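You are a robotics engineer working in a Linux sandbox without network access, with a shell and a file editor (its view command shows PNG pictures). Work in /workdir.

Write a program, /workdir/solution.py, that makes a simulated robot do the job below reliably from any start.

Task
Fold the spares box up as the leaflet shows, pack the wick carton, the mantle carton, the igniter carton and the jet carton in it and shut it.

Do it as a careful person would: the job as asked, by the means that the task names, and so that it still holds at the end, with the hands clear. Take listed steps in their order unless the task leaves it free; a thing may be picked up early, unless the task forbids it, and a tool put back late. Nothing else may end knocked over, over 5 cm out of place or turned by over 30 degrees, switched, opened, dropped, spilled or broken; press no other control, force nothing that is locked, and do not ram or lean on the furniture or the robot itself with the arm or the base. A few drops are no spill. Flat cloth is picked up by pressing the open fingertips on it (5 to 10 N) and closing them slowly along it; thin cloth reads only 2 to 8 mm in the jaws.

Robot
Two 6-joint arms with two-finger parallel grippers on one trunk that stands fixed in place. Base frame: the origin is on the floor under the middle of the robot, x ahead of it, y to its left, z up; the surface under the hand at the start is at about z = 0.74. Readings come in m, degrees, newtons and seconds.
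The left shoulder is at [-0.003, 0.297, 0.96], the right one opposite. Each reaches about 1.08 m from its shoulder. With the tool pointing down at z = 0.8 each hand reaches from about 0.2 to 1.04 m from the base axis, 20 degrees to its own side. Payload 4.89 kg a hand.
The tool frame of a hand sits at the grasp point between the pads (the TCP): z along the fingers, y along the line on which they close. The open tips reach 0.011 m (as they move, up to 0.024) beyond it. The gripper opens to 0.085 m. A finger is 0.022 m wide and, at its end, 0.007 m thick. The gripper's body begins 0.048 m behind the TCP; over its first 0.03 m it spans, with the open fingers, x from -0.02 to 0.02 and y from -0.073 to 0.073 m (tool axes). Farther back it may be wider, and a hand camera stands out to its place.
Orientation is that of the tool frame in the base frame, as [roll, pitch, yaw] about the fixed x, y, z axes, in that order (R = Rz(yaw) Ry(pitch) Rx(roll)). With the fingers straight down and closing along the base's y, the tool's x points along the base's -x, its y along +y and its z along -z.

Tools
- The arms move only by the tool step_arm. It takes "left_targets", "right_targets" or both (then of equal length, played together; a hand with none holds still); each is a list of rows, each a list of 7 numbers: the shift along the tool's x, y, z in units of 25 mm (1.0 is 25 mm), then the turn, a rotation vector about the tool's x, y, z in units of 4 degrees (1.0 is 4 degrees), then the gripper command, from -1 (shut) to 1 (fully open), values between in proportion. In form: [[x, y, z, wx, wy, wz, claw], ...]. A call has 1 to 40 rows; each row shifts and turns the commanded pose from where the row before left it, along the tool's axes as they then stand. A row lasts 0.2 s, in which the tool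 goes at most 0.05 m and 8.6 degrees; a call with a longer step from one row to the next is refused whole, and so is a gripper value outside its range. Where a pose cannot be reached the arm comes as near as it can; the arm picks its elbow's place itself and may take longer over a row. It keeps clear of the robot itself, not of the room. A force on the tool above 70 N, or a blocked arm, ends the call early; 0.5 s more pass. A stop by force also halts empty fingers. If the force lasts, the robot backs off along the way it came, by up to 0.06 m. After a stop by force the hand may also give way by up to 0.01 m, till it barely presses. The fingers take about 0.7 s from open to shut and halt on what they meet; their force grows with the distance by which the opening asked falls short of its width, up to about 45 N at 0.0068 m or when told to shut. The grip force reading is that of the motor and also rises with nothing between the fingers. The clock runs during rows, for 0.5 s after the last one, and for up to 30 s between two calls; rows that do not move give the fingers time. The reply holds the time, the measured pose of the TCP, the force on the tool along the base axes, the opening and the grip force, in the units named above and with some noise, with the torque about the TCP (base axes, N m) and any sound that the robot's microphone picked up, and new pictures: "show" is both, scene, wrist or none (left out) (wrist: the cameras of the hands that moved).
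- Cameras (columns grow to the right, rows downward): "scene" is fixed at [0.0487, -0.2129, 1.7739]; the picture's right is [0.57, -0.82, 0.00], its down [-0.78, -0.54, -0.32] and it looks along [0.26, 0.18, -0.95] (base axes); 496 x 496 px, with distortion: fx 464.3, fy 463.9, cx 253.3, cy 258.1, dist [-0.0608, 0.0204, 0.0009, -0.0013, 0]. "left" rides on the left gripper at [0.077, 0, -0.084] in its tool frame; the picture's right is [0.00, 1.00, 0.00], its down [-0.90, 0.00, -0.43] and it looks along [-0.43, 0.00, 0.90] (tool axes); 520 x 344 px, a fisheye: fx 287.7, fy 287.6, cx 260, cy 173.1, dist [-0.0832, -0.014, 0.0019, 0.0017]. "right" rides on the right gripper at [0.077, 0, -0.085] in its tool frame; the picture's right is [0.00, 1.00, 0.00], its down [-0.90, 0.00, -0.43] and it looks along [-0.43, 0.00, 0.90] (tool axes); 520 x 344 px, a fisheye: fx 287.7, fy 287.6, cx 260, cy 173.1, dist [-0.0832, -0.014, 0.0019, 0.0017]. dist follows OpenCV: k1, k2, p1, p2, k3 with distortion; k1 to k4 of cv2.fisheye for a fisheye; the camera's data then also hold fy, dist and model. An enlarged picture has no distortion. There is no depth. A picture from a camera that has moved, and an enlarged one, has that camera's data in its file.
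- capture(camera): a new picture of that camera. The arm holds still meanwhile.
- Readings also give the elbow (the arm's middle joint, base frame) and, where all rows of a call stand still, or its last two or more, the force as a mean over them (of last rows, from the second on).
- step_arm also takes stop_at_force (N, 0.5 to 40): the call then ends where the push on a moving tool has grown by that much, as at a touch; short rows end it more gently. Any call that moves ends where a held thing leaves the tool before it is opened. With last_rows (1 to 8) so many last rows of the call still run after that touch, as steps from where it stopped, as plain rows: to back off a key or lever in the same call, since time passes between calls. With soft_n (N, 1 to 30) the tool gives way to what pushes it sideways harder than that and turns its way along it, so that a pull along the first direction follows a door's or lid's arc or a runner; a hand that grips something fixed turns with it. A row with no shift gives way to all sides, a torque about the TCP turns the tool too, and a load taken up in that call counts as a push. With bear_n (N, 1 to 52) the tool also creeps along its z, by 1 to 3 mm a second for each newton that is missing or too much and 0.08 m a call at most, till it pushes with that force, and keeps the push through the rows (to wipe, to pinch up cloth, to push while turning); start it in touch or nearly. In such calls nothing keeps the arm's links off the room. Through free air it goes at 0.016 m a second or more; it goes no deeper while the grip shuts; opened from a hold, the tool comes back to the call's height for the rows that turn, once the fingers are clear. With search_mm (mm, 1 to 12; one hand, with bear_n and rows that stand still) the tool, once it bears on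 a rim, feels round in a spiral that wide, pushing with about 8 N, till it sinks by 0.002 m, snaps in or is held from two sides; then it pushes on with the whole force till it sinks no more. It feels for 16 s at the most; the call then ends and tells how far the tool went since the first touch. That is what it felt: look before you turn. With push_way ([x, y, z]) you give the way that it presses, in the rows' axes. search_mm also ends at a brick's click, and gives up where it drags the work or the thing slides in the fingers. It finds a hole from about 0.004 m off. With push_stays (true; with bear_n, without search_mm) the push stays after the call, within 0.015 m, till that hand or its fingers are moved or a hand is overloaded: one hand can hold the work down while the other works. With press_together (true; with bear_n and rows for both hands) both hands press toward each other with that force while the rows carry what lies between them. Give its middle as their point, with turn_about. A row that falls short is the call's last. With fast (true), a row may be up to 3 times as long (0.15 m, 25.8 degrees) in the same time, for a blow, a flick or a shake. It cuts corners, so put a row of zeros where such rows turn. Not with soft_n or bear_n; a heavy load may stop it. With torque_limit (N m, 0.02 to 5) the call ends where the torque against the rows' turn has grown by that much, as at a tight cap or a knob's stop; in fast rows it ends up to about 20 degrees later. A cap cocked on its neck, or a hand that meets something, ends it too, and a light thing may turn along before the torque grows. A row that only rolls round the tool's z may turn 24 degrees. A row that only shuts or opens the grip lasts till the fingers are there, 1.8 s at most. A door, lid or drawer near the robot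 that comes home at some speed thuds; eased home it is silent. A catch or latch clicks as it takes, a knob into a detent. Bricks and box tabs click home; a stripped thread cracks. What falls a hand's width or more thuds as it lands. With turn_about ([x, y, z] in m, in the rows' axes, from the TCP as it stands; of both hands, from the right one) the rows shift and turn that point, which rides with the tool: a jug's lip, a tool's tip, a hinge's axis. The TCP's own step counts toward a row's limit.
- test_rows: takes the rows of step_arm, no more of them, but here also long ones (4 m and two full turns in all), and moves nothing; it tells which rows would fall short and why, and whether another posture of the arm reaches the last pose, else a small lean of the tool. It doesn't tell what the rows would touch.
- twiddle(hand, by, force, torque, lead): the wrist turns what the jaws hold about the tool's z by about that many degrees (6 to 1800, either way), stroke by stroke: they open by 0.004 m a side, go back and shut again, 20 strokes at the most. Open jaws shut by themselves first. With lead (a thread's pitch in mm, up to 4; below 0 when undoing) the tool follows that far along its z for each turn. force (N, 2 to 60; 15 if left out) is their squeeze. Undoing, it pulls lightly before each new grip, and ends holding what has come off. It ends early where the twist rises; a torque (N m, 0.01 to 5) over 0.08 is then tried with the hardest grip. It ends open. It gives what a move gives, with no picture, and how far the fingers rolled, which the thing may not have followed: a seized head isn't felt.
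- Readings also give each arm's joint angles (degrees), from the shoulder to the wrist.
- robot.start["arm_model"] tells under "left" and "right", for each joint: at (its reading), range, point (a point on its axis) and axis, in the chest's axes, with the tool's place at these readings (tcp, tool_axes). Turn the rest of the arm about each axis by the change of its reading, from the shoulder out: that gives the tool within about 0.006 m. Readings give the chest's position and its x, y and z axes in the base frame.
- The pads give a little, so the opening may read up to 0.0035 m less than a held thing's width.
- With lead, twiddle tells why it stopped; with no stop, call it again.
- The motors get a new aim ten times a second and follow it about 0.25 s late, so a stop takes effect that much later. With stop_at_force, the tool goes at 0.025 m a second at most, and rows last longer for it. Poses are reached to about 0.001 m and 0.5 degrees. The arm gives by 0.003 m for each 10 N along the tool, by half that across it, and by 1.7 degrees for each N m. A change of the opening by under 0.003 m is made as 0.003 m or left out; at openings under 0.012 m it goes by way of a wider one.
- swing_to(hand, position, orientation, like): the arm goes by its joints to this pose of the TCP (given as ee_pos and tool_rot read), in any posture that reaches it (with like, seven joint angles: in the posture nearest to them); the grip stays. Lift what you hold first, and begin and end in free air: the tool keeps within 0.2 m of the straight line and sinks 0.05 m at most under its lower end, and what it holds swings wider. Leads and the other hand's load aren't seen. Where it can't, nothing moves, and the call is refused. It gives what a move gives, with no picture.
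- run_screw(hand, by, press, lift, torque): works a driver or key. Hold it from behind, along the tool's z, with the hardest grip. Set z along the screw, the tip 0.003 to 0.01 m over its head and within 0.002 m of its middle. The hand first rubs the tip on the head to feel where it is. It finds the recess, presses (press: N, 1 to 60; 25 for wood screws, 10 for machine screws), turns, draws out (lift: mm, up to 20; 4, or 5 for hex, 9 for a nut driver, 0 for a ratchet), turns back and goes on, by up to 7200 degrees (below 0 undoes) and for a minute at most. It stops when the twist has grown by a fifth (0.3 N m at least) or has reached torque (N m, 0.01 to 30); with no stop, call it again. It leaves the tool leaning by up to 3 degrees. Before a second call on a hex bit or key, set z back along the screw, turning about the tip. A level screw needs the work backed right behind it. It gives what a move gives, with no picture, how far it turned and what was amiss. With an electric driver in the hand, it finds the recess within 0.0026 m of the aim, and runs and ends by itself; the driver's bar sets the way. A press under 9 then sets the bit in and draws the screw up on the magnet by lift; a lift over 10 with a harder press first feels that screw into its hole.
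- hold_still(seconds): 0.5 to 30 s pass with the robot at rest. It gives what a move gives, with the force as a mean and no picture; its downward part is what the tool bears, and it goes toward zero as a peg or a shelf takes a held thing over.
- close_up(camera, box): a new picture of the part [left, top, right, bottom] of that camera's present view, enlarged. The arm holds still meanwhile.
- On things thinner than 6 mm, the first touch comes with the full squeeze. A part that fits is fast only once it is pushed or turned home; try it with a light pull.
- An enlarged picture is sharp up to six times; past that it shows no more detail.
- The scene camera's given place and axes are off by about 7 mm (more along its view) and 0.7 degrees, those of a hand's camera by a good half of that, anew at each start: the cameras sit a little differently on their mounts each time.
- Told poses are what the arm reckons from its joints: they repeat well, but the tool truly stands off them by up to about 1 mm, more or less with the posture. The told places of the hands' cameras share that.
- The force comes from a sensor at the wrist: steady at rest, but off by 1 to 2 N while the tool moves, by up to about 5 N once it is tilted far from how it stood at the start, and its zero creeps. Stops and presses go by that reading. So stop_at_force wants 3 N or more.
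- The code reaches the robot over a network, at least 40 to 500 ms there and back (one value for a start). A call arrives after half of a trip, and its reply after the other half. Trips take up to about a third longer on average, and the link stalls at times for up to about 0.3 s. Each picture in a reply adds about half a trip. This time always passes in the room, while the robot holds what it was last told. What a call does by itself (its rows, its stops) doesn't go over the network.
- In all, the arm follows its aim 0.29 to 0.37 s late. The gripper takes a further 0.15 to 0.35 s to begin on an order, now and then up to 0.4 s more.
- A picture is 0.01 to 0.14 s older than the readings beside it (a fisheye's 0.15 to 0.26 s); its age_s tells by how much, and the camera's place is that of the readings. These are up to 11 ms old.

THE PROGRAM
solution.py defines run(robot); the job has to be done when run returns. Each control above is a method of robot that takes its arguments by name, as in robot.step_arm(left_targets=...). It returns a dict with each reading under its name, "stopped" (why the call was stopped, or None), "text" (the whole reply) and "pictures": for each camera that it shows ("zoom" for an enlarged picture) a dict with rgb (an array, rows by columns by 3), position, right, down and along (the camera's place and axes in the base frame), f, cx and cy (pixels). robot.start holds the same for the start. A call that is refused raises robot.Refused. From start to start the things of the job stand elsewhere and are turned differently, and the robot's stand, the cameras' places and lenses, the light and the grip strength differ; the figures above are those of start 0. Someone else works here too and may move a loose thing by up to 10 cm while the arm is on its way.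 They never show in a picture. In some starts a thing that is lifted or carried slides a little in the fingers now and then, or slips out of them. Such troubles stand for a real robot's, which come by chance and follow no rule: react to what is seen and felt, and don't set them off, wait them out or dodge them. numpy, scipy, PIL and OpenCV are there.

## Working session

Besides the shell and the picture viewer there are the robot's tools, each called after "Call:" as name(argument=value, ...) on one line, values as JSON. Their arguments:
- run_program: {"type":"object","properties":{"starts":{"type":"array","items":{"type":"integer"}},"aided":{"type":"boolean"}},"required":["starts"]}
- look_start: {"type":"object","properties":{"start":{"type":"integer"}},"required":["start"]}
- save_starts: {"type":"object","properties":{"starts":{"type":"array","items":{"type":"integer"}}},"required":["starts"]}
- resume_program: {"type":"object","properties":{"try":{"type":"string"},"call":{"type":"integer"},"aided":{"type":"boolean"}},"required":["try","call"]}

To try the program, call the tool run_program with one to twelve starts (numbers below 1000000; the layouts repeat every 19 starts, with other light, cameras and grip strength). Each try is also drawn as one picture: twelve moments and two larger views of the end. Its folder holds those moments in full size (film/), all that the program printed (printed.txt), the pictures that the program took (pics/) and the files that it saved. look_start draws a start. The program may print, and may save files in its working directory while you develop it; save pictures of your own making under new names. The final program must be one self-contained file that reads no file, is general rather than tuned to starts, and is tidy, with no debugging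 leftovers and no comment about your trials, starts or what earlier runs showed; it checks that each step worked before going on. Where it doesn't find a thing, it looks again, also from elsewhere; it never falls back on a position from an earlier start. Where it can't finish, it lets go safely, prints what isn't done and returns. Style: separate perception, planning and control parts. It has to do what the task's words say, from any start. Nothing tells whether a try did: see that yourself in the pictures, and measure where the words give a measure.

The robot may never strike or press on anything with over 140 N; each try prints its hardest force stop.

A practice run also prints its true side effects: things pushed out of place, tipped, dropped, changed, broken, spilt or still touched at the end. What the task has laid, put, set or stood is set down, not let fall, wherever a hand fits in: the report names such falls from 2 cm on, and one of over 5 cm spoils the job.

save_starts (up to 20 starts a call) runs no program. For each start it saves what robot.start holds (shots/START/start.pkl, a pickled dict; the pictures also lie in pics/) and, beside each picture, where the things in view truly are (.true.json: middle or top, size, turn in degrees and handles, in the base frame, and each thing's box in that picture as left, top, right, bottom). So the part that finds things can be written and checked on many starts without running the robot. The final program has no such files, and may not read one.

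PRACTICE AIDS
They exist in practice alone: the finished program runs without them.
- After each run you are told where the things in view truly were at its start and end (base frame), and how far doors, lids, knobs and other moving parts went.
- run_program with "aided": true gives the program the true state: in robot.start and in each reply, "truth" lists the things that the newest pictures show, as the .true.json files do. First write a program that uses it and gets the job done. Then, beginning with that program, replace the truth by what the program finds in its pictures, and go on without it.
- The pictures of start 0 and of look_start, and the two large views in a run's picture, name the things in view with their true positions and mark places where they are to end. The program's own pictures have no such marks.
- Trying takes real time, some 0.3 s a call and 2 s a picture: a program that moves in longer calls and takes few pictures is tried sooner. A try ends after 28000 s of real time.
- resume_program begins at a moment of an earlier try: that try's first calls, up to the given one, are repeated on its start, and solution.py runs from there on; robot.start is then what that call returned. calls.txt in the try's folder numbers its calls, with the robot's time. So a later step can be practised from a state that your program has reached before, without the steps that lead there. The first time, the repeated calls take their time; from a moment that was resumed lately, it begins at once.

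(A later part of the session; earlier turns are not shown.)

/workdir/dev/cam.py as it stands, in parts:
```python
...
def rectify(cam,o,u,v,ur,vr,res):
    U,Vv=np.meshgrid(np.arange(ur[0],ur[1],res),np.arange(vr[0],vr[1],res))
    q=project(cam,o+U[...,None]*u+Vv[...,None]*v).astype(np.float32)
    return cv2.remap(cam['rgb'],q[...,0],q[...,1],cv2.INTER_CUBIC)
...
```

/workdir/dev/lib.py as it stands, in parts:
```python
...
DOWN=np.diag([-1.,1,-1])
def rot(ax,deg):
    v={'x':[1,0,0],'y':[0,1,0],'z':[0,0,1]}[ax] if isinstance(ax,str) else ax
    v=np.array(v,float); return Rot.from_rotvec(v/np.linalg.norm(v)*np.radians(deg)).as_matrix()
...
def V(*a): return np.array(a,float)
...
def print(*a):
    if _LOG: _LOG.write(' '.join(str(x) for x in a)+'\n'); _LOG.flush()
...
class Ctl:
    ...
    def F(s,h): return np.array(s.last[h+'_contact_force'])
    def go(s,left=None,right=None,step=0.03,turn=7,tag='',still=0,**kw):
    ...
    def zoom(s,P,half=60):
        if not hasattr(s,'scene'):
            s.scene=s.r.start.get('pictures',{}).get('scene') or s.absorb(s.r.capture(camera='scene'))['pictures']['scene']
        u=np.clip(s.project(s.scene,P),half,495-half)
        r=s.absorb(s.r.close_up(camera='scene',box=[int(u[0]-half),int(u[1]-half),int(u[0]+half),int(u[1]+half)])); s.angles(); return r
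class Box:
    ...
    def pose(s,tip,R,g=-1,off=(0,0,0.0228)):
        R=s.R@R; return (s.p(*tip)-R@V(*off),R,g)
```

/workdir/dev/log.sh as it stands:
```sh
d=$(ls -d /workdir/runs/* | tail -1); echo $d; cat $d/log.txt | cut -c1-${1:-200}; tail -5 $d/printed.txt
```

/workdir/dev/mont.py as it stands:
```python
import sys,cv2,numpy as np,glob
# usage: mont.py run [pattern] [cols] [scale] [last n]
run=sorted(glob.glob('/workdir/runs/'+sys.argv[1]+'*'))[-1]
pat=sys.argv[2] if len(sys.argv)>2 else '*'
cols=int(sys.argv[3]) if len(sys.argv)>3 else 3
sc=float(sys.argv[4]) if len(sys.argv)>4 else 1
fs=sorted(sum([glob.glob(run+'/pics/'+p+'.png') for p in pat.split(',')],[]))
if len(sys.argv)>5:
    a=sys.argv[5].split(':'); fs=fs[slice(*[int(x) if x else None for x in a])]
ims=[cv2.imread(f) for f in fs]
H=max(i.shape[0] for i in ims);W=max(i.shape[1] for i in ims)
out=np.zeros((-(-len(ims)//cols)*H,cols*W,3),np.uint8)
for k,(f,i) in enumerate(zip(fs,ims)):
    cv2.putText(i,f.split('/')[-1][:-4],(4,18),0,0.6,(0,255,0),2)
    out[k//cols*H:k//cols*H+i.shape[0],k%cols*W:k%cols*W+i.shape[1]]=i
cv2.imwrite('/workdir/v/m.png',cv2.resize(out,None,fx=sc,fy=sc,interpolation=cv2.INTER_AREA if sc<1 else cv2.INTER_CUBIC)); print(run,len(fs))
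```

View /workdir/v/m.png

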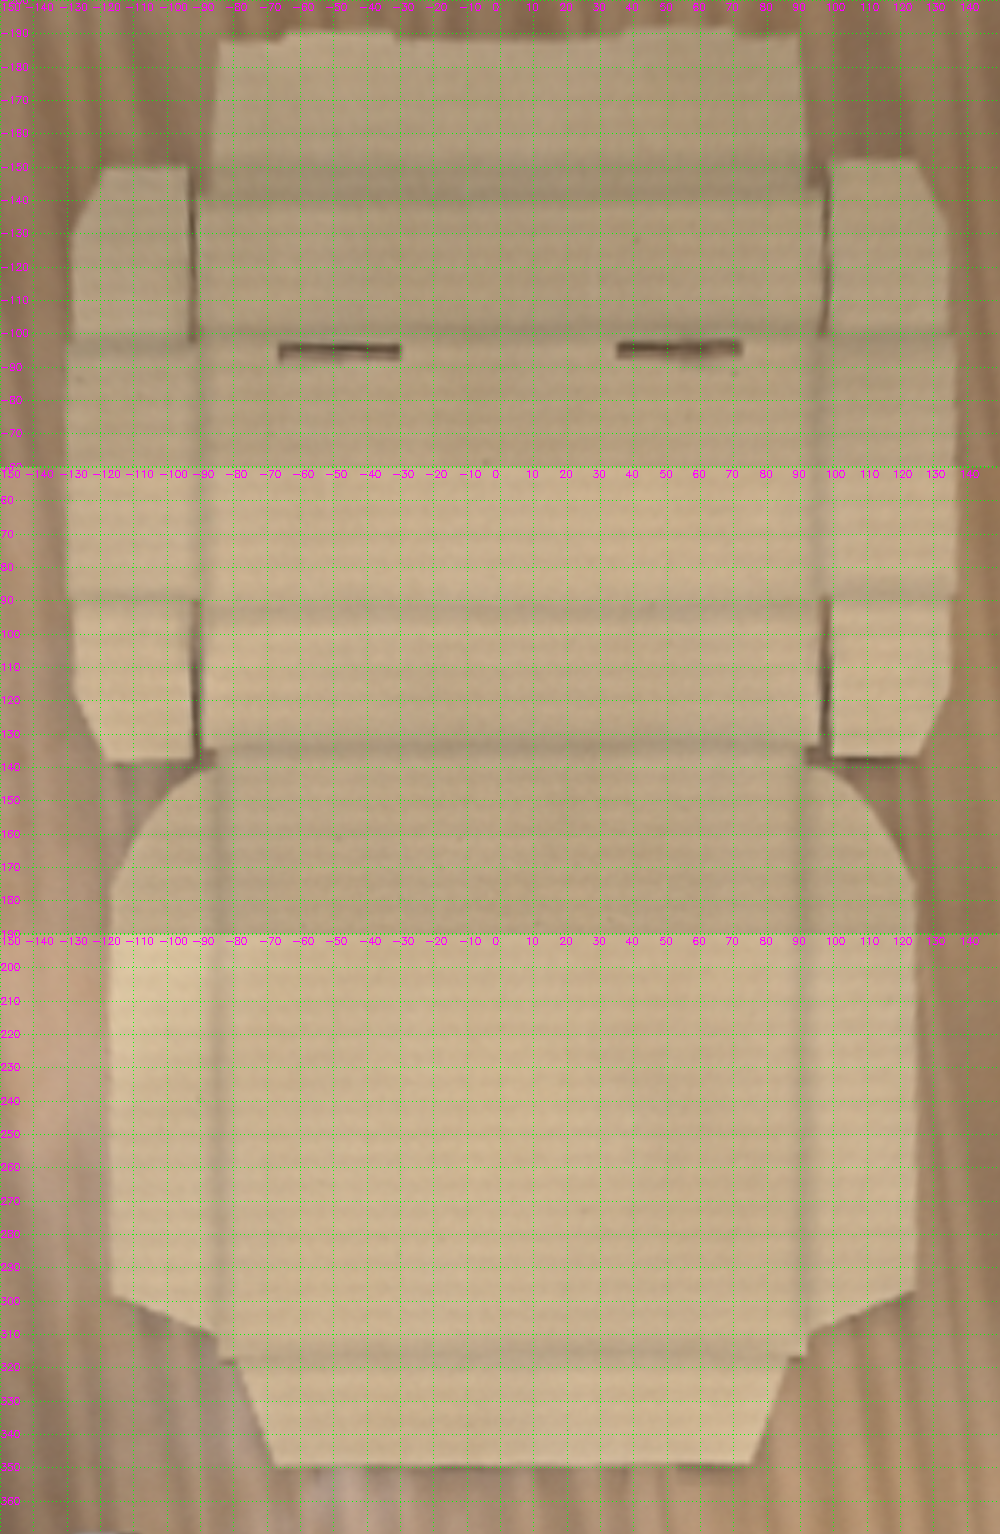

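```bash
cd /workdir
cat >> dev/lib.py <<'E'
def aim(az,lean_az=0,lean=0):
    a=np.radians(lean_az)
    return rot((-np.sin(a),np.cos(a),0),lean)@rot('z',az-180)@DOWN
def grip(gap): return float(np.clip(gap/0.085*2-1,-1,1))
def tipz(gap): return float(np.interp(gap,[0,0.015,0.03,0.045,0.06,0.085],[0.0228,0.0229,0.0222,0.0205,0.0175,0.0102]))
PIV={'right side':(0.0915,0),'left side':(-0.0915,0),'front wall':(0,-0.0967),'back wall':(0,0.0965)}
def truebox(c,B=None):
    if B is not None: c.zoom(B.p(0,0.03,0.03),75)
    T=c.truth; A=[];Q=[]
    for k in c.fresh:
        if k in PIV: A.append(PIV[k]);Q.append(T[k]['pivot'][:2])
        if k=='spares box': A.append((0,0));Q.append(T[k]['centre'][:2])
    A=np.array(A,float);Q=np.array(Q); a=A-A.mean(0);q=Q-Q.mean(0)
    yaw=np.degrees(np.arctan2((a[:,0]*q[:,1]-a[:,1]*q[:,0]).sum(),(a*q).sum())) if len(A)>2 else T['spares box']['yaw']
    o=Q.mean(0)-rot('z',yaw)[:2,:2]@A.mean(0)
    print('   box',o,round(yaw,2),len(A)); return Box(o[0],o[1],yaw)
def azimuth(R): return np.degrees(np.arctan2(R[1,0],R[0,0]))%360
def travel(c,**kw):
    "free move of one or both hands, rolling by way of azimuth 180"
    W={}
    for h in('left','right'):
        if h in kw:
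            p,R,g=kw.pop(h); p0,R0=c.cmd[h]
            a0,a1=azimuth(R0),azimuth(R); L0=R0@aim(a0).T; L1=R@aim(a1).T; W[h]=[]
            for t in (1/3,2/3,1):
                Lt=Rot.from_rotvec(t*Rot.from_matrix(L1@L0.T).as_rotvec()).as_matrix()@L0
                W[h].append((p0+(p-p0)*t,Lt@aim(a0+(a1-a0)*t),g))
    return c.go(**W,**kw)
def rise(c,h,z):
    p=c.cmd[h][0].copy(); p[2]=max(p[2],z); c.go(**{h:(p,None,None)},tag='rise')
def park(c,B,h):
    s=1 if h=='left' else -1
    rise(c,h,0.90); travel(c,**{h:B.pose((0,s*0.2,0.2),aim(180))},tag='park')
def hold(c,B,h,xy,N=25,lean=35):
    R=aim(270,90,lean) if h=='left' else aim(90,270,lean)
    off=(-0.011,0,0.0228)
    travel(c,**{h:B.pose((*xy,0.12),R,-1,off)},tag='hold above')
    c.go(**{h:B.pose((*xy,0.008),R,-1,off)},still=3,tag='hold low'); F0=c.F(h); d=0.003
    for i in range(4):
        c.go(**{h:B.pose((*xy,0.003-d),R,-1,off)},still=3,step=0.003,tag='hold'); f=(c.F(h)-F0)[2]
        if f>N-3: break
        d=min(d*N/max(f,1),d+0.008)
def flat_lift(c,B,h,hinge,u,L,az,upto=48,N=9.5):
    "hinge: (x,y), u: outward unit (x,y)"
    R=aim(az); u=V(*u,0); hinge=V(*hinge,0); off=(-0.011*np.sign(R[:,0]@u),0,0.0228)
    P=lambda a,z:B.pose(hinge+u*a+V(0,0,z),R,-1,off)
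    travel(c,**{h:P(L+0.008,0.09)},tag='above'); c.go(**{h:[P(L+0.008,0.01),P(L+0.008,0.004)]},still=1)
    c.go(**{h:P(L+0.005,-0.0002)},still=3,step=0.003,tag='low'); F0=c.F(h); a=L-0.002
    for i in range(6):
        c.go(**{h:P(a,-0.0002)},still=2,step=0.004,tag=f'in{(a-L)*1000:.1f}'); f=(c.F(h)-F0)@(B.R@u)
        if f>N-1: break
        a-=np.clip((N-f)/2.6*0.001,0.0005,0.003)
    d=L-a; dth=8*0.041/L
    c.go(**{h:[P(L*np.cos(t)-d,L*np.sin(t)-0.0002) for t in np.radians(np.linspace(0,upto,int(upto/dth)+1)[1:])]},tag='arc',still=2)
    return R,off
def side(c,B,h,s,y=0.0,peak=140):
    R,off=flat_lift(c,B,h,(s*0.0915,y),(s,0),0.041,180)
    def P(th,r=0.03):
        t=np.radians(th); return B.pose((s*(0.0915+r*np.cos(t)+0.0015*np.sin(t)),y,0.0015+r*np.sin(t)-0.0015*np.cos(t)),R,-1,off)
    c.go(**{h:[P(a) for a in np.linspace(80,peak,8)]},tag='over',still=3,step=0.006)
    c.r.hold_still(seconds=6); c.n+=1
    c.go(**{h:[P(a) for a in np.linspace(peak,65,6)]+[P(65,0.07)]},tag='back')
def ear(c,B,h,sx,sy,peak=160):
    R=aim(180); z=0.015
    def P(ph,z=z,r=0.032):
        t=np.radians(ph); d=V(-sx*np.sin(t),sy*np.cos(t),0); n=V(sx*np.cos(t),sy*np.sin(t),0)
        sup=max(0.011*abs(n[0])+0.0057*abs(n[1]),0.0075*abs(n[0])+0.013*abs(n[1]))
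        return B.pose(V(sx*0.094,sy*0.0932,z)+r*d+(0.0015+sup)*n,R)
    travel(c,**{h:P(-25,0.09)},tag='ear above'); c.go(**{h:P(-25)},step=0.02)
    c.go(**{h:[P(a) for a in np.linspace(-15,peak,16)]},tag='ear over',still=3)
    c.r.hold_still(seconds=4); c.n+=1; c.zoom(B.p(0,0.03,0.03),75)
    c.go(**{h:[P(a) for a in np.linspace(peak,70,6)]+[P(70,0.09)]},tag='back')
E
cat > solution.py <<'E'
import sys; sys.path.insert(0,'/workdir/dev')
from lib import *
def run(robot):
    c=Ctl(robot); B=truebox(c)
    park(c,B,'right')
    hold(c,B,'left',(0,0.04)); B=truebox(c,B)
    for s in (1,-1):
        side(c,B,'right',s,0.01); B=truebox(c,B)
    for s in (-1,1):
        ear(c,B,'right',s,-1); B=truebox(c,B)
    park(c,B,'left'); hold(c,B,'right',(0,-0.03),15); B=truebox(c,B)
    for s in (-1,1):
        ear(c,B,'left',s,1); B=truebox(c,B)
    park(c,B,'right'); hold(c,B,'left',(0,0.05)); B=truebox(c,B)
E
```

```text
(no output)
```

Call:
run_program(starts=[1], aided=true)

```text
start 1: the program ran to its end; ended at 176 s after 72 calls; force stops 6, the hardest at 120 N; side effects: spares box is still touched; pressed on the robot itself with the arm or base; picture: runs/012_start1/film.png
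truly, at the start (base frame, m): spares box middle [0.446, 0.158, 0.741], turned 5.0 degrees; wick carton middle [0.553, -0.18, 0.759], turned -86.0 degrees; spares box inside top [0.446, 0.16, 0.743], turned 5.0 degrees; mantle carton middle [0.486, -0.184, 0.759], turned -86.0 degrees; igniter carton middle [0.414, -0.189, 0.759], turned -86.0 degrees; jet carton middle [0.346, -0.194, 0.759], turned -86.0 degrees; spares box right back ear middle [0.548, 0.283, 0.741], turned to 0.0 degrees (shut 90.0, open 0.0); spares box right side middle [0.558, 0.167, 0.741], turned to 0.0 degrees (shut 90.0, open 0.0); spares box back wall middle [0.437, 0.275, 0.741], turned to -0.0 degrees (shut 90.0, open 0.0); spares box right lid wing middle [0.53, 0.397, 0.741], turned to 0.0 degrees (shut 90.0, open 0.0); spares box right front ear middle [0.567, 0.049, 0.741], turned to 0.0 degrees (shut 90.0, open 0.0); spares box lid middle [0.428, 0.386, 0.741], turned to 0.0 degrees (shut 90.0, open 0.0); spares box front wall middle [0.455, 0.041, 0.741], turned to -0.0 degrees (shut 90.0, open 0.0); spares box wall top middle [0.457, 0.018, 0.741], turned to 0.0 degrees (shut 90.0, open 0.0); spares box left back ear middle [0.326, 0.265, 0.741], turned to 0.0 degrees (shut 90.0, open 0.0); spares box left side middle [0.335, 0.149, 0.741], turned to 0.0 degrees (shut 90.0, open 0.0)
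truly, at the end (base frame, m): spares box middle [0.422, 0.168, 0.741], turned 3.0 degrees; wick carton middle [0.553, -0.18, 0.759], turned -86.0 degrees; spares box inside top [0.422, 0.17, 0.743], turned 3.0 degrees; mantle carton middle [0.486, -0.184, 0.759], turned -86.0 degrees; igniter carton middle [0.414, -0.189, 0.759], turned -86.0 degrees; jet carton middle [0.346, -0.194, 0.759], turned -86.0 degrees; spares box back wall middle [0.415, 0.285, 0.741], turned to 0.0 degrees (shut 90.0, open 0.0); spares box right side middle [0.534, 0.175, 0.742], turned to 0.2 degrees (shut 90.0, open 0.0); spares box left side middle [0.31, 0.161, 0.742], turned to 0.2 degrees (shut 90.0, open 0.0); spares box right back ear middle [0.526, 0.291, 0.742], turned to 0.3 degrees (shut 90.0, open 0.0); spares box left back ear middle [0.303, 0.277, 0.742], turned to 0.5 degrees (shut 90.0, open 0.0); spares box front wall middle [0.429, 0.051, 0.742], turned to 0.2 degrees (shut 90.0, open 0.0); spares box lid middle [0.408, 0.396, 0.741], turned to -0.0 degrees (shut 90.0, open 0.0); spares box wall top middle [0.43, 0.028, 0.742], turned to -0.0 degrees (shut 90.0, open 0.0); spares box right lid wing middle [0.51, 0.405, 0.742], turned to 0.0 degrees (shut 90.0, open 0.0); spares box left lid wing middle [0.305, 0.393, 0.742], turned to 0.0 degrees (shut 90.0, open 0.0)
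truly, parts that move: spares box right back ear turns from 90 (shut) to 0 (open) degrees: 0 at the start, 0 to 0.3 on the way, 0.3 at the end; spares box right side turns from 90 (shut) to 0 (open) degrees: 0 at the start, 0 to 0.6 on the way, 0.2 at the end; spares box back wall turns from 90 (shut) to 0 (open) degrees: -0 at the start, -0 to -0 on the way, 0 at the end; spares box right lid wing turns from 90 (shut) to 0 (open) degrees: 0 at the start, 0 to 0 on the way, 0 at the end; spares box right front ear turns from 90 (shut) to 0 (open) degrees: 0 at the start, 0 to 0.2 on the way, 0.1 at the end; spares box lid turns from 90 (shut) to 0 (open) degrees: 0 at the start, 0 to 0 on the way, -0 at the end; spares box front wall turns from 90 (shut) to 0 (open) degrees: -0 at the start, -0 to 0.3 on the way, 0.2 at the end; spares box wall top turns from 90 (shut) to 0 (open) degrees: 0 at the start, 0 to 0 on the way, -0 at the end
```

```bash
cd /workdir; dev/log.sh | grep -v -E '^\[(above|back|rise|park|hold above|hold low|ear above|low|)\]'; python3 dev/mont.py 012 '*zoom' 3 0.9 -9:
```

```text
/workdir/runs/012_start1
   box [0.4464 0.158 ] 4.42 5
[hold] #5 l: e=(-0.1,0.2,3.4) a=0.4 F=(-2.8,-2.3,11.5) g=0   
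[hold] #6 l: e=(-0.1,0.4,7.2) a=0.7 F=(-4.5,-2.4,23.1) g=0   
     RS=0 LS=0 RF=0 LF=0 RB=0 LB=0 FW=0 WT=-0 BW=0 LID=-0 [([0.446, 0.158, 0.741], 4.0, 0)]
   box [0.4464 0.158 ] 4.42 5
[in-2.0] #11 r: e=(1.3,-0.2,0.4) a=0.3 F=(1.4,1.1,0.8) g=0   
[in-5.0] #12 r: e=(4.0,-0.1,0.8) a=0.8 F=(8.3,2.6,0.8) g=0   
[arc] #13 r: e=(0.3,-0.1,0.4) a=0.2 F=(-0.3,-0.5,0.1) g=0   
[over] #14 r: e=(0.4,0.6,0.6) a=0.2 F=(-0.2,-1.2,1.2) g=0   
     RS=0 LS=0 RF=-0 LF=0 RB=0 LB=0 FW=0 WT=-0 BW=0 LID=-0 [([0.446, 0.158, 0.741], 4.0, 0)]
   box [0.446  0.1582] 4.13 5
[in-2.0] #21 r: e=(59.8,5.3,52.3) a=10.2 F=(8.3,-2.6,-4.8) g=0  stopped in row 9 (left hand): the force on the tool passed its limit at 106 ['stops so far: 4, the hardest at 106 N']
[in-5.0] #22 r: e=(55.0,7.7,48.0) a=10.6 F=(0.8,-3.2,0.2) g=0  stopped in row 9 (left hand): the force on the tool passed its limit at 120 ['stops so far: 5, the hardest at 120 N']
[in-5.5] #23 r: e=(54.0,7.8,38.4) a=10.5 F=(8.4,-0.2,-6.8) g=0  stopped in row 8 (left hand): the force on the tool passed its limit at 101 ['the left forearm leant on something, up to 1062 N', 'harde
[in-8.5] #24 r: e=(51.0,7.6,39.7) a=10.3 F=(-0.7,0.3,-0.1) g=0  stopped in row 3 (left hand): the arm was blocked (hand on the other arm);  ['the left forearm leant on something, up to 984 N', 'hardes
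[arc] #25 r: e=(36.2,6.4,7.9) a=9.6 F=(0.4,-1.2,0.8) g=0  stopped in row 2 (left hand): the arm was blocked (hand on the other arm);  ['the left forearm leant on something, up to 1395 N', 'hardest pre
[over] #26 r: e=(-5.6,2.6,16.2) a=9.8 F=(-0.6,-0.3,0.1) g=0  stopped in row 2 (left hand): the arm was blocked (hand on the other arm);  ['the left forearm leant on something, up to 269 N', 'hardest p
     RS=0 LS=0 RF=0 LF=0 RB=0 LB=0 FW=0 WT=-0 IW=-0 BW=-0 [([0.421, 0.168, 0.742], 3.0, 0)]
   box [0.4212 0.1676] 3.5 5
[ear over] #32 r: e=(0.1,-0.0,0.9) a=0.4 F=(-0.4,0.2,0.3) g=0   ['the left forearm leant on something, up to 11 N', 'hardest press of base, trunk or arm so far: 1391 N', 'stops so far: 10, the hardest
     RS=0 LS=0 RF=0 LF=0 RB=0 LB=0 FW=0 WT=-0 IW=-0 BW=-0 [([0.421, 0.168, 0.742], 3.0, 0)]
     RS=0 LS=0 RF=0 LF=0 RB=0 LB=0 FW=0 WT=-0 IW=-0 BW=-0 [([0.421, 0.168, 0.742], 3.0, 0)]
   box [0.4212 0.1676] 3.5 5
[ear over] #39 r: e=(0.2,-0.8,1.1) a=0.1 F=(-0.6,0.1,0.3) g=0   ['the left forearm leant on something, up to 14 N', 'hardest press of base, trunk or arm so far: 1391 N', 'stops so far: 10, the hardest
     RS=0 LS=0 RF=0 LF=0 RB=0 LB=0 FW=0 WT=-0 IW=-0 BW=-0 [([0.421, 0.168, 0.742], 3.0, 0)]
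     RS=0 LS=0 RF=0 LF=0 RB=0 LB=0 FW=0 WT=-0 IW=-0 BW=-0 [([0.421, 0.168, 0.742], 3.0, 0)]
   box [0.4212 0.1676] 3.5 5
[hold] #48 r: e=(0.5,-1.0,2.9) a=0.2 F=(-0.6,1.5,2.3) g=0   ['the left forearm leant on something, up to 13 N', 'hardest press of base, trunk or arm so far: 1391 N', 'stops so far: 11, the hardest at 
[hold] #49 r: e=(0.5,-1.1,10.5) a=0.4 F=(-4.5,-0.9,19.0) g=0   ['the left forearm leant on something, up to 12 N', 'hardest press of base, trunk or arm so far: 1391 N', 'stops so far: 11, the hardest 
     RS=0 LS=0 RF=0 LF=0 RB=0 LB=0 FW=0 WT=-0 IW=-0 BW=0 [([0.421, 0.168, 0.741], 3.0, 0)]
   box [0.4214 0.1676] 3.35 5
[ear over] #53 l: e=(111.7,-23.8,108.3) a=79.7 F=(-1.8,-1.5,1.9) g=0  stopped in row 2 (left hand): the arm was blocked (forearm on the robot's b ['the left forearm leant on something, up to 19 N', 'h
     RS=0 LS=0 RF=0 LF=0 RB=0 LB=0 FW=0 WT=-0 IW=-0 BW=-0 [([0.421, 0.168, 0.742], 3.0, 0)]
     RS=0 LS=0 RF=0 LF=0 RB=0 LB=0 FW=0 WT=-0 IW=-0 BW=-0 [([0.421, 0.168, 0.742], 3.0, 0)]
   box [0.4214 0.1676] 3.35 5
[ear over] #60 l: e=(-0.0,0.1,0.1) a=0.4 F=(-0.4,-0.2,0.3) g=0   ['hardest press of base, trunk or arm so far: 1391 N', 'stops so far: 15, the hardest at 120 N']
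     RS=0 LS=0 RF=0 LF=0 RB=0 FW=0 WT=-0 IW=-0 BW=-0 RW=0 [([0.422, 0.168, 0.742], 3.0, 0)]
     RS=0 LS=0 RF=0 LF=0 RB=0 FW=0 WT=-0 IW=-0 BW=-0 RW=0 [([0.422, 0.168, 0.742], 3.0, 0)]
   box [0.4216 0.1678] 3.36 5
[hold] #69 l: e=(-0.0,0.3,3.2) a=0.5 F=(-2.3,-2.5,14.2) g=0   ['hardest press of base, trunk or arm so far: 1391 N', 'stops so far: 15, the hardest at 120 N']
[hold] #70 l: e=(-0.0,0.4,6.0) a=0.6 F=(-3.6,-3.3,22.4) g=0   ['hardest press of base, trunk or arm so far: 1391 N', 'stops so far: 15, the hardest at 120 N']
[hold] #71 l: e=(-0.0,0.5,7.0) a=0.7 F=(-4.2,-3.8,26.1) g=0   ['hardest press of base, trunk or arm so far: 1391 N', 'stops so far: 15, the hardest at 120 N']
     RS=0 LS=0 RB=0 LB=0 FW=0 WT=-0 BW=0 LID=-0 LW=0 RW=0 [([0.422, 0.168, 0.741], 3.0, 0)]
   box [0.4218 0.1678] 3.51 5
/workdir/runs/012_start1 9
```

View /workdir/v/m.png

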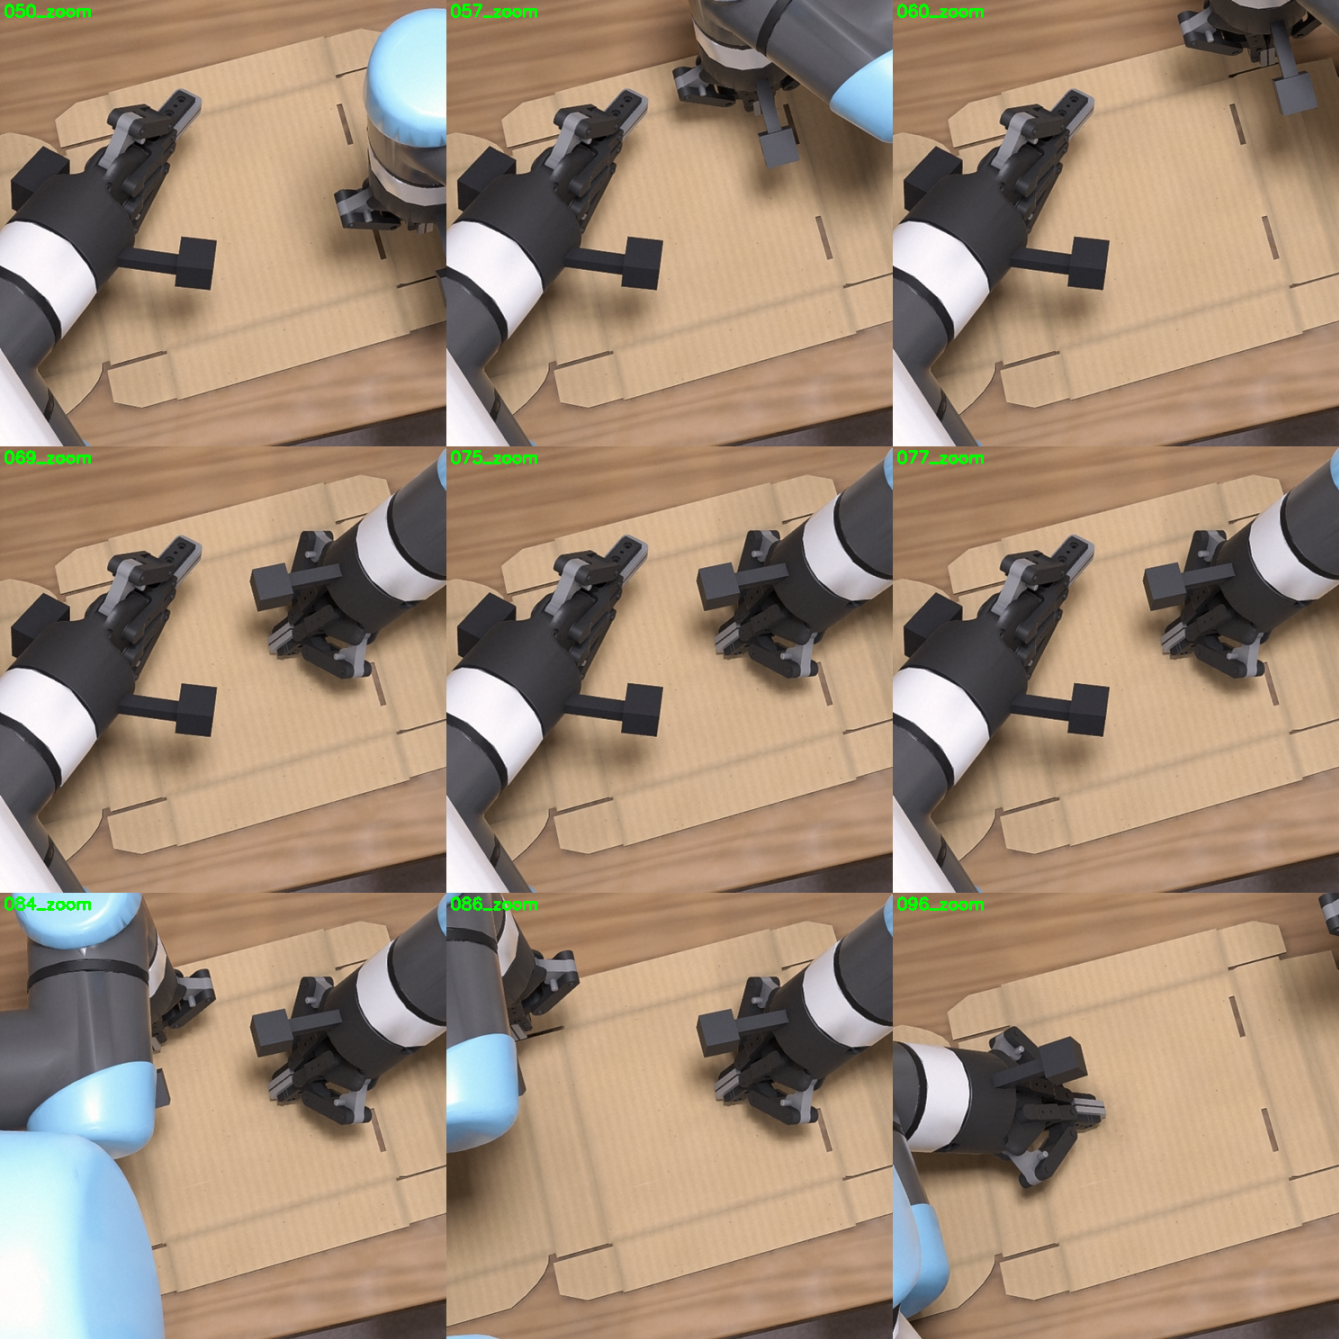

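```bash
cd /workdir; dev/log.sh 420 | grep -E '#(1[6-9]|20|4[3-6]|5[1-2]) '; python3 - <<'E'
import cv2,glob,numpy as np
fs=sorted(glob.glob('/workdir/runs/012*/film/*'));print([f.split('/')[-1] for f in fs])
cv2.imwrite('/workdir/v/m.png',np.hstack([cv2.imread(fs[k]) for k in (2,4,7)]))
E
```

```text
[back] #16 r: e=(0.5,-0.1,0.4) a=0.2 F=(-0.7,0.1,-0.4) g=0   
[above] #18 r: e=(128.8,4.2,-15.5) a=5.9 F=(1.7,-0.8,-0.2) g=0  stopped in row 9 (left hand): the force on the tool passed its limit at 98  ['stops so far: 1, the hardest at 98 N']
[] #19 r: e=(94.7,4.4,58.1) a=7.5 F=(-0.7,2.5,-14.4) g=0  stopped in row 4 (right hand): the force on the tool passed its limit at 82 ['stops so far: 2, the hardest at 98 N']
[low] #20 r: e=(66.3,4.7,56.7) a=8.2 F=(8.7,1.1,-3.3) g=0  stopped in row 21 (right hand): the force on the tool passed its limit at 7 ['stops so far: 3, the hardest at 98 N']
[rise] #44 l: e=(16.2,5.8,-14.5) a=72.3 F=(-1.9,-1.7,2.2) g=0   ['the left forearm leant on something, up to 13 N', 'hardest press of base, trunk or arm so far: 1391 N', 'stops so far: 10, the hardest at 120 N']
[park] #45 l: e=(50.2,-159.5,-77.3) a=79.6 F=(-1.9,-1.8,2.1) g=0  stopped in row 1 (left hand): the arm was blocked (forearm on the robot's b ['the left forearm leant on something, up to 13 N', 'hardest press of base, trunk or arm so far: 1391 N', 'stops so far: 11, the hardest at 120 N']
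[hold above] #46 r: e=(0.4,-0.3,1.1) a=0.3 F=(0.3,0.8,-2.5) g=0   ['the left forearm leant on something, up to 14 N', 'hardest press of base, trunk or arm so far: 1391 N', 'stops so far: 11, the hardest at 120 N']
[ear above] #51 l: e=(164.4,-69.0,32.7) a=79.7 F=(-2.1,-1.9,2.5) g=0  stopped in row 2 (left hand): the arm was blocked (forearm on the robot's b ['the left forearm leant on something, up to 13 N', 'hardest press of base, trunk or arm so far: 1391 N', 'stops so far: 12, the hardest at 120 N']
[] #52 l: e=(164.6,-69.2,108.3) a=79.7 F=(-2.0,-1.5,2.2) g=0  stopped in row 2 (left hand): the arm was blocked (forearm on the robot's b ['the left forearm leant on something, up to 58 N', 'hardest press of base, trunk or arm so far: 1391 N', 'stops so far: 13, the hardest at 120 N']
['00_0s.png', '01_11s.png', '02_34s.png', '03_46s.png', '04_58s.png', '05_69s.png', '06_92s.png', '07_105s.png', '08_120s.png', '09_136s.png', '10_162s.png', '11_176s.png']
```

View /workdir/v/m.png

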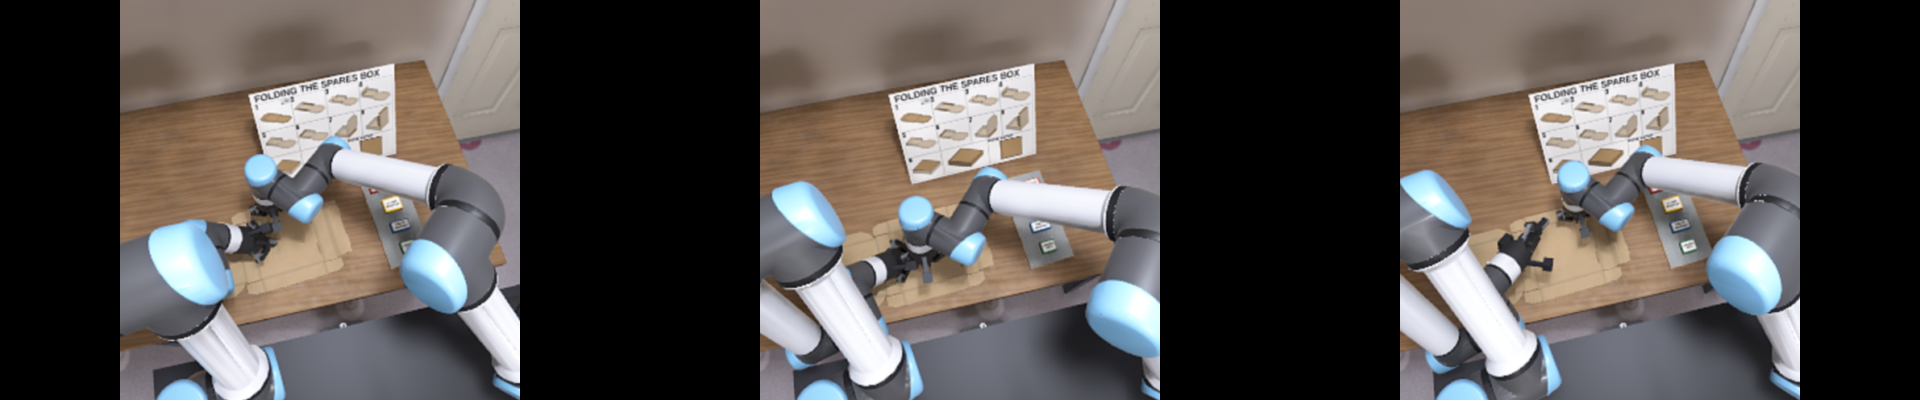

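```bash
cd /workdir
cat > dev/kin.py <<'E'
import numpy as np
def _line(a,b,r,n): return [(*(np.array(a)+(np.array(b)-np.array(a))*t),r) for t in np.linspace(0,1,n)]
def hand_balls(gap):
    h=gap/2; tz=np.interp(gap,[0,0.03,0.06,0.085],[0.0228,0.0222,0.0175,0.0102]); k=gap/0.085; out=[]
    for s in(1,-1):
        out+=_line((0,s*(h+0.006),tz-0.011),(0,s*(h+0.006),tz-0.04),0.012,3)
        out+=_line((0,s*(h+0.024),tz-0.053),(0,s*(0.057+0.012*k),-0.068-0.024*k),0.013,5)
        out+=_line((0,s*(h*0.6+0.01),-0.05),(0,s*0.024,-0.085),0.022,2)
    out+=_line((0,0,-0.11),(0,0,-0.29),0.042,7)
    out+=[(-0.044,0,-0.1,0.022),(-0.044,0,-0.115,0.022),(0.081,0,-0.103,0.024),(0.055,0,-0.12,0.01)]
    return np.array(out)
def arm(side,p,R):
    "joint centres for the TCP pose; None if out of reach"
    s=1 if side=='left' else -1; base=np.array([0.06,s*0.42,0.96]); W=p-0.242*R[:,2]; d=(W-base)[:2]; rho=np.linalg.norm(d)
    if rho<0.14: return None
    a=np.arctan2(d[1],d[0])+s*np.arcsin(0.134/rho); e=np.array([np.cos(a),np.sin(a),0]); n=np.array([-e[1],e[0],0])
    a5=np.cross(R[:,2],n); sin5=np.linalg.norm(a5); a5/=sin5
    w2=W-0.1*a5; w1=w2+s*0.127*n; r,z=(w1-base)@e,(w1-base)[2]; D=np.hypot(r,z)
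    c=(D*D-0.425**2-0.392**2)/(2*0.425*0.392)
    if abs(c)>1: return None
    q3=np.arccos(c); up=np.arctan2(z,r)+np.arctan2(0.392*np.sin(q3),0.425+0.392*np.cos(q3))
    el=base+0.425*(np.cos(up)*e+[0,0,np.sin(up)])
    q6=np.degrees(np.arctan2(-R[:,1]@a5,-R[:,0]@a5))
    return dict(base=base,n=s*n,el=el,w1=w1,w2=w2,W=W,a5=a5,q1=-s*np.degrees(a),q2=90-np.degrees(up),q3=np.degrees(q3),sin5=sin5,q6=q6)
def balls(side,p,R,gap):
    J=arm(side,p,R)
    if J is None: return None
    n=J['n']; b=J['base']; H=hand_balls(gap); H[:,:3]=H[:,:3]@R.T+p
    root=np.array(_line(b-[0,0,0.13],b+[0,0,0.02],0.066,4)+_line(b+0.04*n,b+0.16*n,0.062,3)+_line(b+0.138*n,J['el']+0.138*n,0.052,10))
    fore=np.array(_line(J['el']+0.15*n,J['el']+0.02*n,0.06,3)+_line(J['el']+0.007*n,J['w1'],0.04,10))
    wrist=np.array(_line(J['w1']+0.02*n,J['w2'],0.042,4)+_line(J['w2']-0.02*J['a5'],J['W'],0.042,4))
    return dict(root=root,fore=fore,wrist=wrist,hand=H,J=J)
def dist(A,B): return (np.linalg.norm(A[:,None,:3]-B[None,:,:3],axis=-1)-A[:,None,3]-B[None,:,3]).min()
def allb(b): return np.vstack([b[k] for k in('root','fore','wrist','hand')])
def self_clear(b):
    A=np.vstack([b['hand'],b['wrist']]); plate=np.linalg.norm(np.maximum(np.c_[A[:,0]-0.2,np.abs(A[:,1])-0.56,A[:,2]-0.7975],0),axis=1)-A[:,3]
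    return min(dist(A,b['root']),dist(b['hand'],b['fore']),plate.min())
if __name__=='__main__':
    from scipy.spatial.transform import Rotation as Rot
    for s,p,r in(('left',[0.4381, 0.2412, 0.91],[179.9, -35.3, -84.8]),('right',[0.5087, 0.0133, 1.0135],[-179.8, -0.2, -85.2]),('left',[0.5603, 0.0113, 1.023],[-180.0, 0.0, -179.9])):
        b=balls(s,np.array(p),Rot.from_euler('xyz',r,degrees=True).as_matrix(),0); print(b['J'],self_clear(b))
E
python3 dev/kin.py; cat >> dev/cam.py <<'E'
def ray(cam,uv):
    uv=np.asarray(uv,float); a=(uv[...,0]-cam['cx'])/cam['f']; b=(uv[...,1]-cam['cy'])/cam.get('fy',cam['f']); m=cam.get('model'); k=cam.get('dist')
    if m=='fisheye':
        r=np.hypot(a,b)+1e-12; t=r.copy()
        for _ in range(12): t2=t*t; t=r/(1+t2*(k[0]+t2*(k[1]+t2*(k[2]+t2*k[3]))))
        x,y,z=a/r*np.sin(t),b/r*np.sin(t),np.cos(t)
    else:
        x,y,z=a,b,np.ones_like(a)
        if m=='radial':
            for _ in range(8): r2=x*x+y*y; s=1+r2*(k[0]+r2*(k[1]+r2*k[4])); x,y=(a-2*k[2]*x*y-k[3]*(r2+2*x*x))/s,(b-k[2]*(r2+2*y*y)-2*k[3]*x*y)/s
    return x[...,None]*cam['right']+y[...,None]*cam['down']+z[...,None]*cam['along']
def on_plane(cam,uv,z):
    d=ray(cam,uv); return cam['position']+d*((z-cam['position'][2])/d[...,2])[...,None]
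E
python3 - <<'E'
import sys,pickle; sys.path.insert(0,'/workdir/dev')
from cam import *
ims=[]
for i in range(19):
    cam=pickle.load(open(f'/workdir/shots/{i}/start.pkl','rb'))['pictures']['scene']
    ur=(-0.8,0.62);vr=(-1.1,-0.05)
    im=rectify(cam,np.array([0,0,0.74]),np.array([0,-1.,0]),np.array([-1.,0,0]),ur,vr,0.0038)
    for x in(0.2,0.6,1.0): im[int((1.1-x)/0.0038),::3]=(0,255,0)
    for y in(0,0.4): im[::3,int((0.8-y)/0.0038)]=(0,255,0)
    cv2.putText(im,str(i),(5,25),0,1,(255,255,0),2); ims.append(im)
cam=pickle.load(open(f'/workdir/shots/15/start.pkl','rb'))['pictures']['scene']
print(on_plane(cam,np.array([[40,333],[447,387],[447,484],[235,452]]),0.7975))
ims.append(im*0)
cv2.imwrite('/workdir/v/m.png',np.vstack([np.hstack(ims[k:k+4]) for k in range(0,20,4)])[...,::-1])
E
```

```text
{'base': array([0.06, 0.42, 0.96]), 'n': array([-0.26209008,  0.96504341,  0.        ]), 'el': array([0.01392796, 0.40748759, 1.38231008]), 'w1': array([0.2968017 , 0.47705793, 1.11990693]), 'w2': array([0.33008714, 0.35449741, 1.11990693]), 'W': array([0.42584645, 0.38050408, 1.107505  ]), 'a5': array([ 0.95759309,  0.26006669, -0.12401933]), 'q1': np.float64(-15.194116046447672), 'q2': np.float64(-6.449734872811177), 'q3': np.float64(138.47018465375797), 'sin5': np.float64(0.8224861021661304), 'q6': np.float64(77.74808679497096)} 0.0646232272043242
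{'base': array([ 0.06, -0.42,  0.96]), 'n': array([ 0.52548959, -0.85080003, -0.        ]), 'el': array([ 0.17264154, -0.35042789,  1.36385221]), 'w1': array([ 0.48944481, -0.14652942,  1.25534369]), 'w2': array([ 0.42270764, -0.03847781,  1.25534369]), 'W': array([0.50778754, 0.01407108, 1.25549705]), 'a5': array([0.85079903, 0.52548897, 0.00153359]), 'q1': np.float64(31.701208127712984), 'q2': np.float64(18.150692783724736), 'q3': np.float64(87.91906171511673), 'sin5': np.float64(0.9999889912896106), 'q6': np.float64(63.09934709038507)} 0.08004535782589745
{'base': array([0.06, 0.42, 0.96]), 'n': array([0.45824947, 0.88882362, 0.        ]), 'el': array([0.19419551, 0.35081302, 1.3572779 ]), 'w1': array([0.52961532, 0.17000555, 1.265     ]), 'w2': array([0.47141764, 0.05712495, 1.265     ]), 'W': array([0.5603, 0.0113, 1.265 ]), 'a5': array([ 8.88823616e-01, -4.58249474e-01,  5.63092678e-17]), 'q1': np.float64(27.27420680868987), 'q2': np.float64(20.808736605518035), 'q3': np.float64(82.8066306578498), 'sin5': np.float64(1.0), 'q6': np.float64(27.374206808689866)} 0.08008948146008735
[[ 0.15334992  0.55201295  0.7975    ]
 [ 0.10804426 -0.55329977  0.7975    ]
 [-0.12954461 -0.55047744  0.7975    ]
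 [-0.09507638 -0.00815866  0.7975    ]]
```

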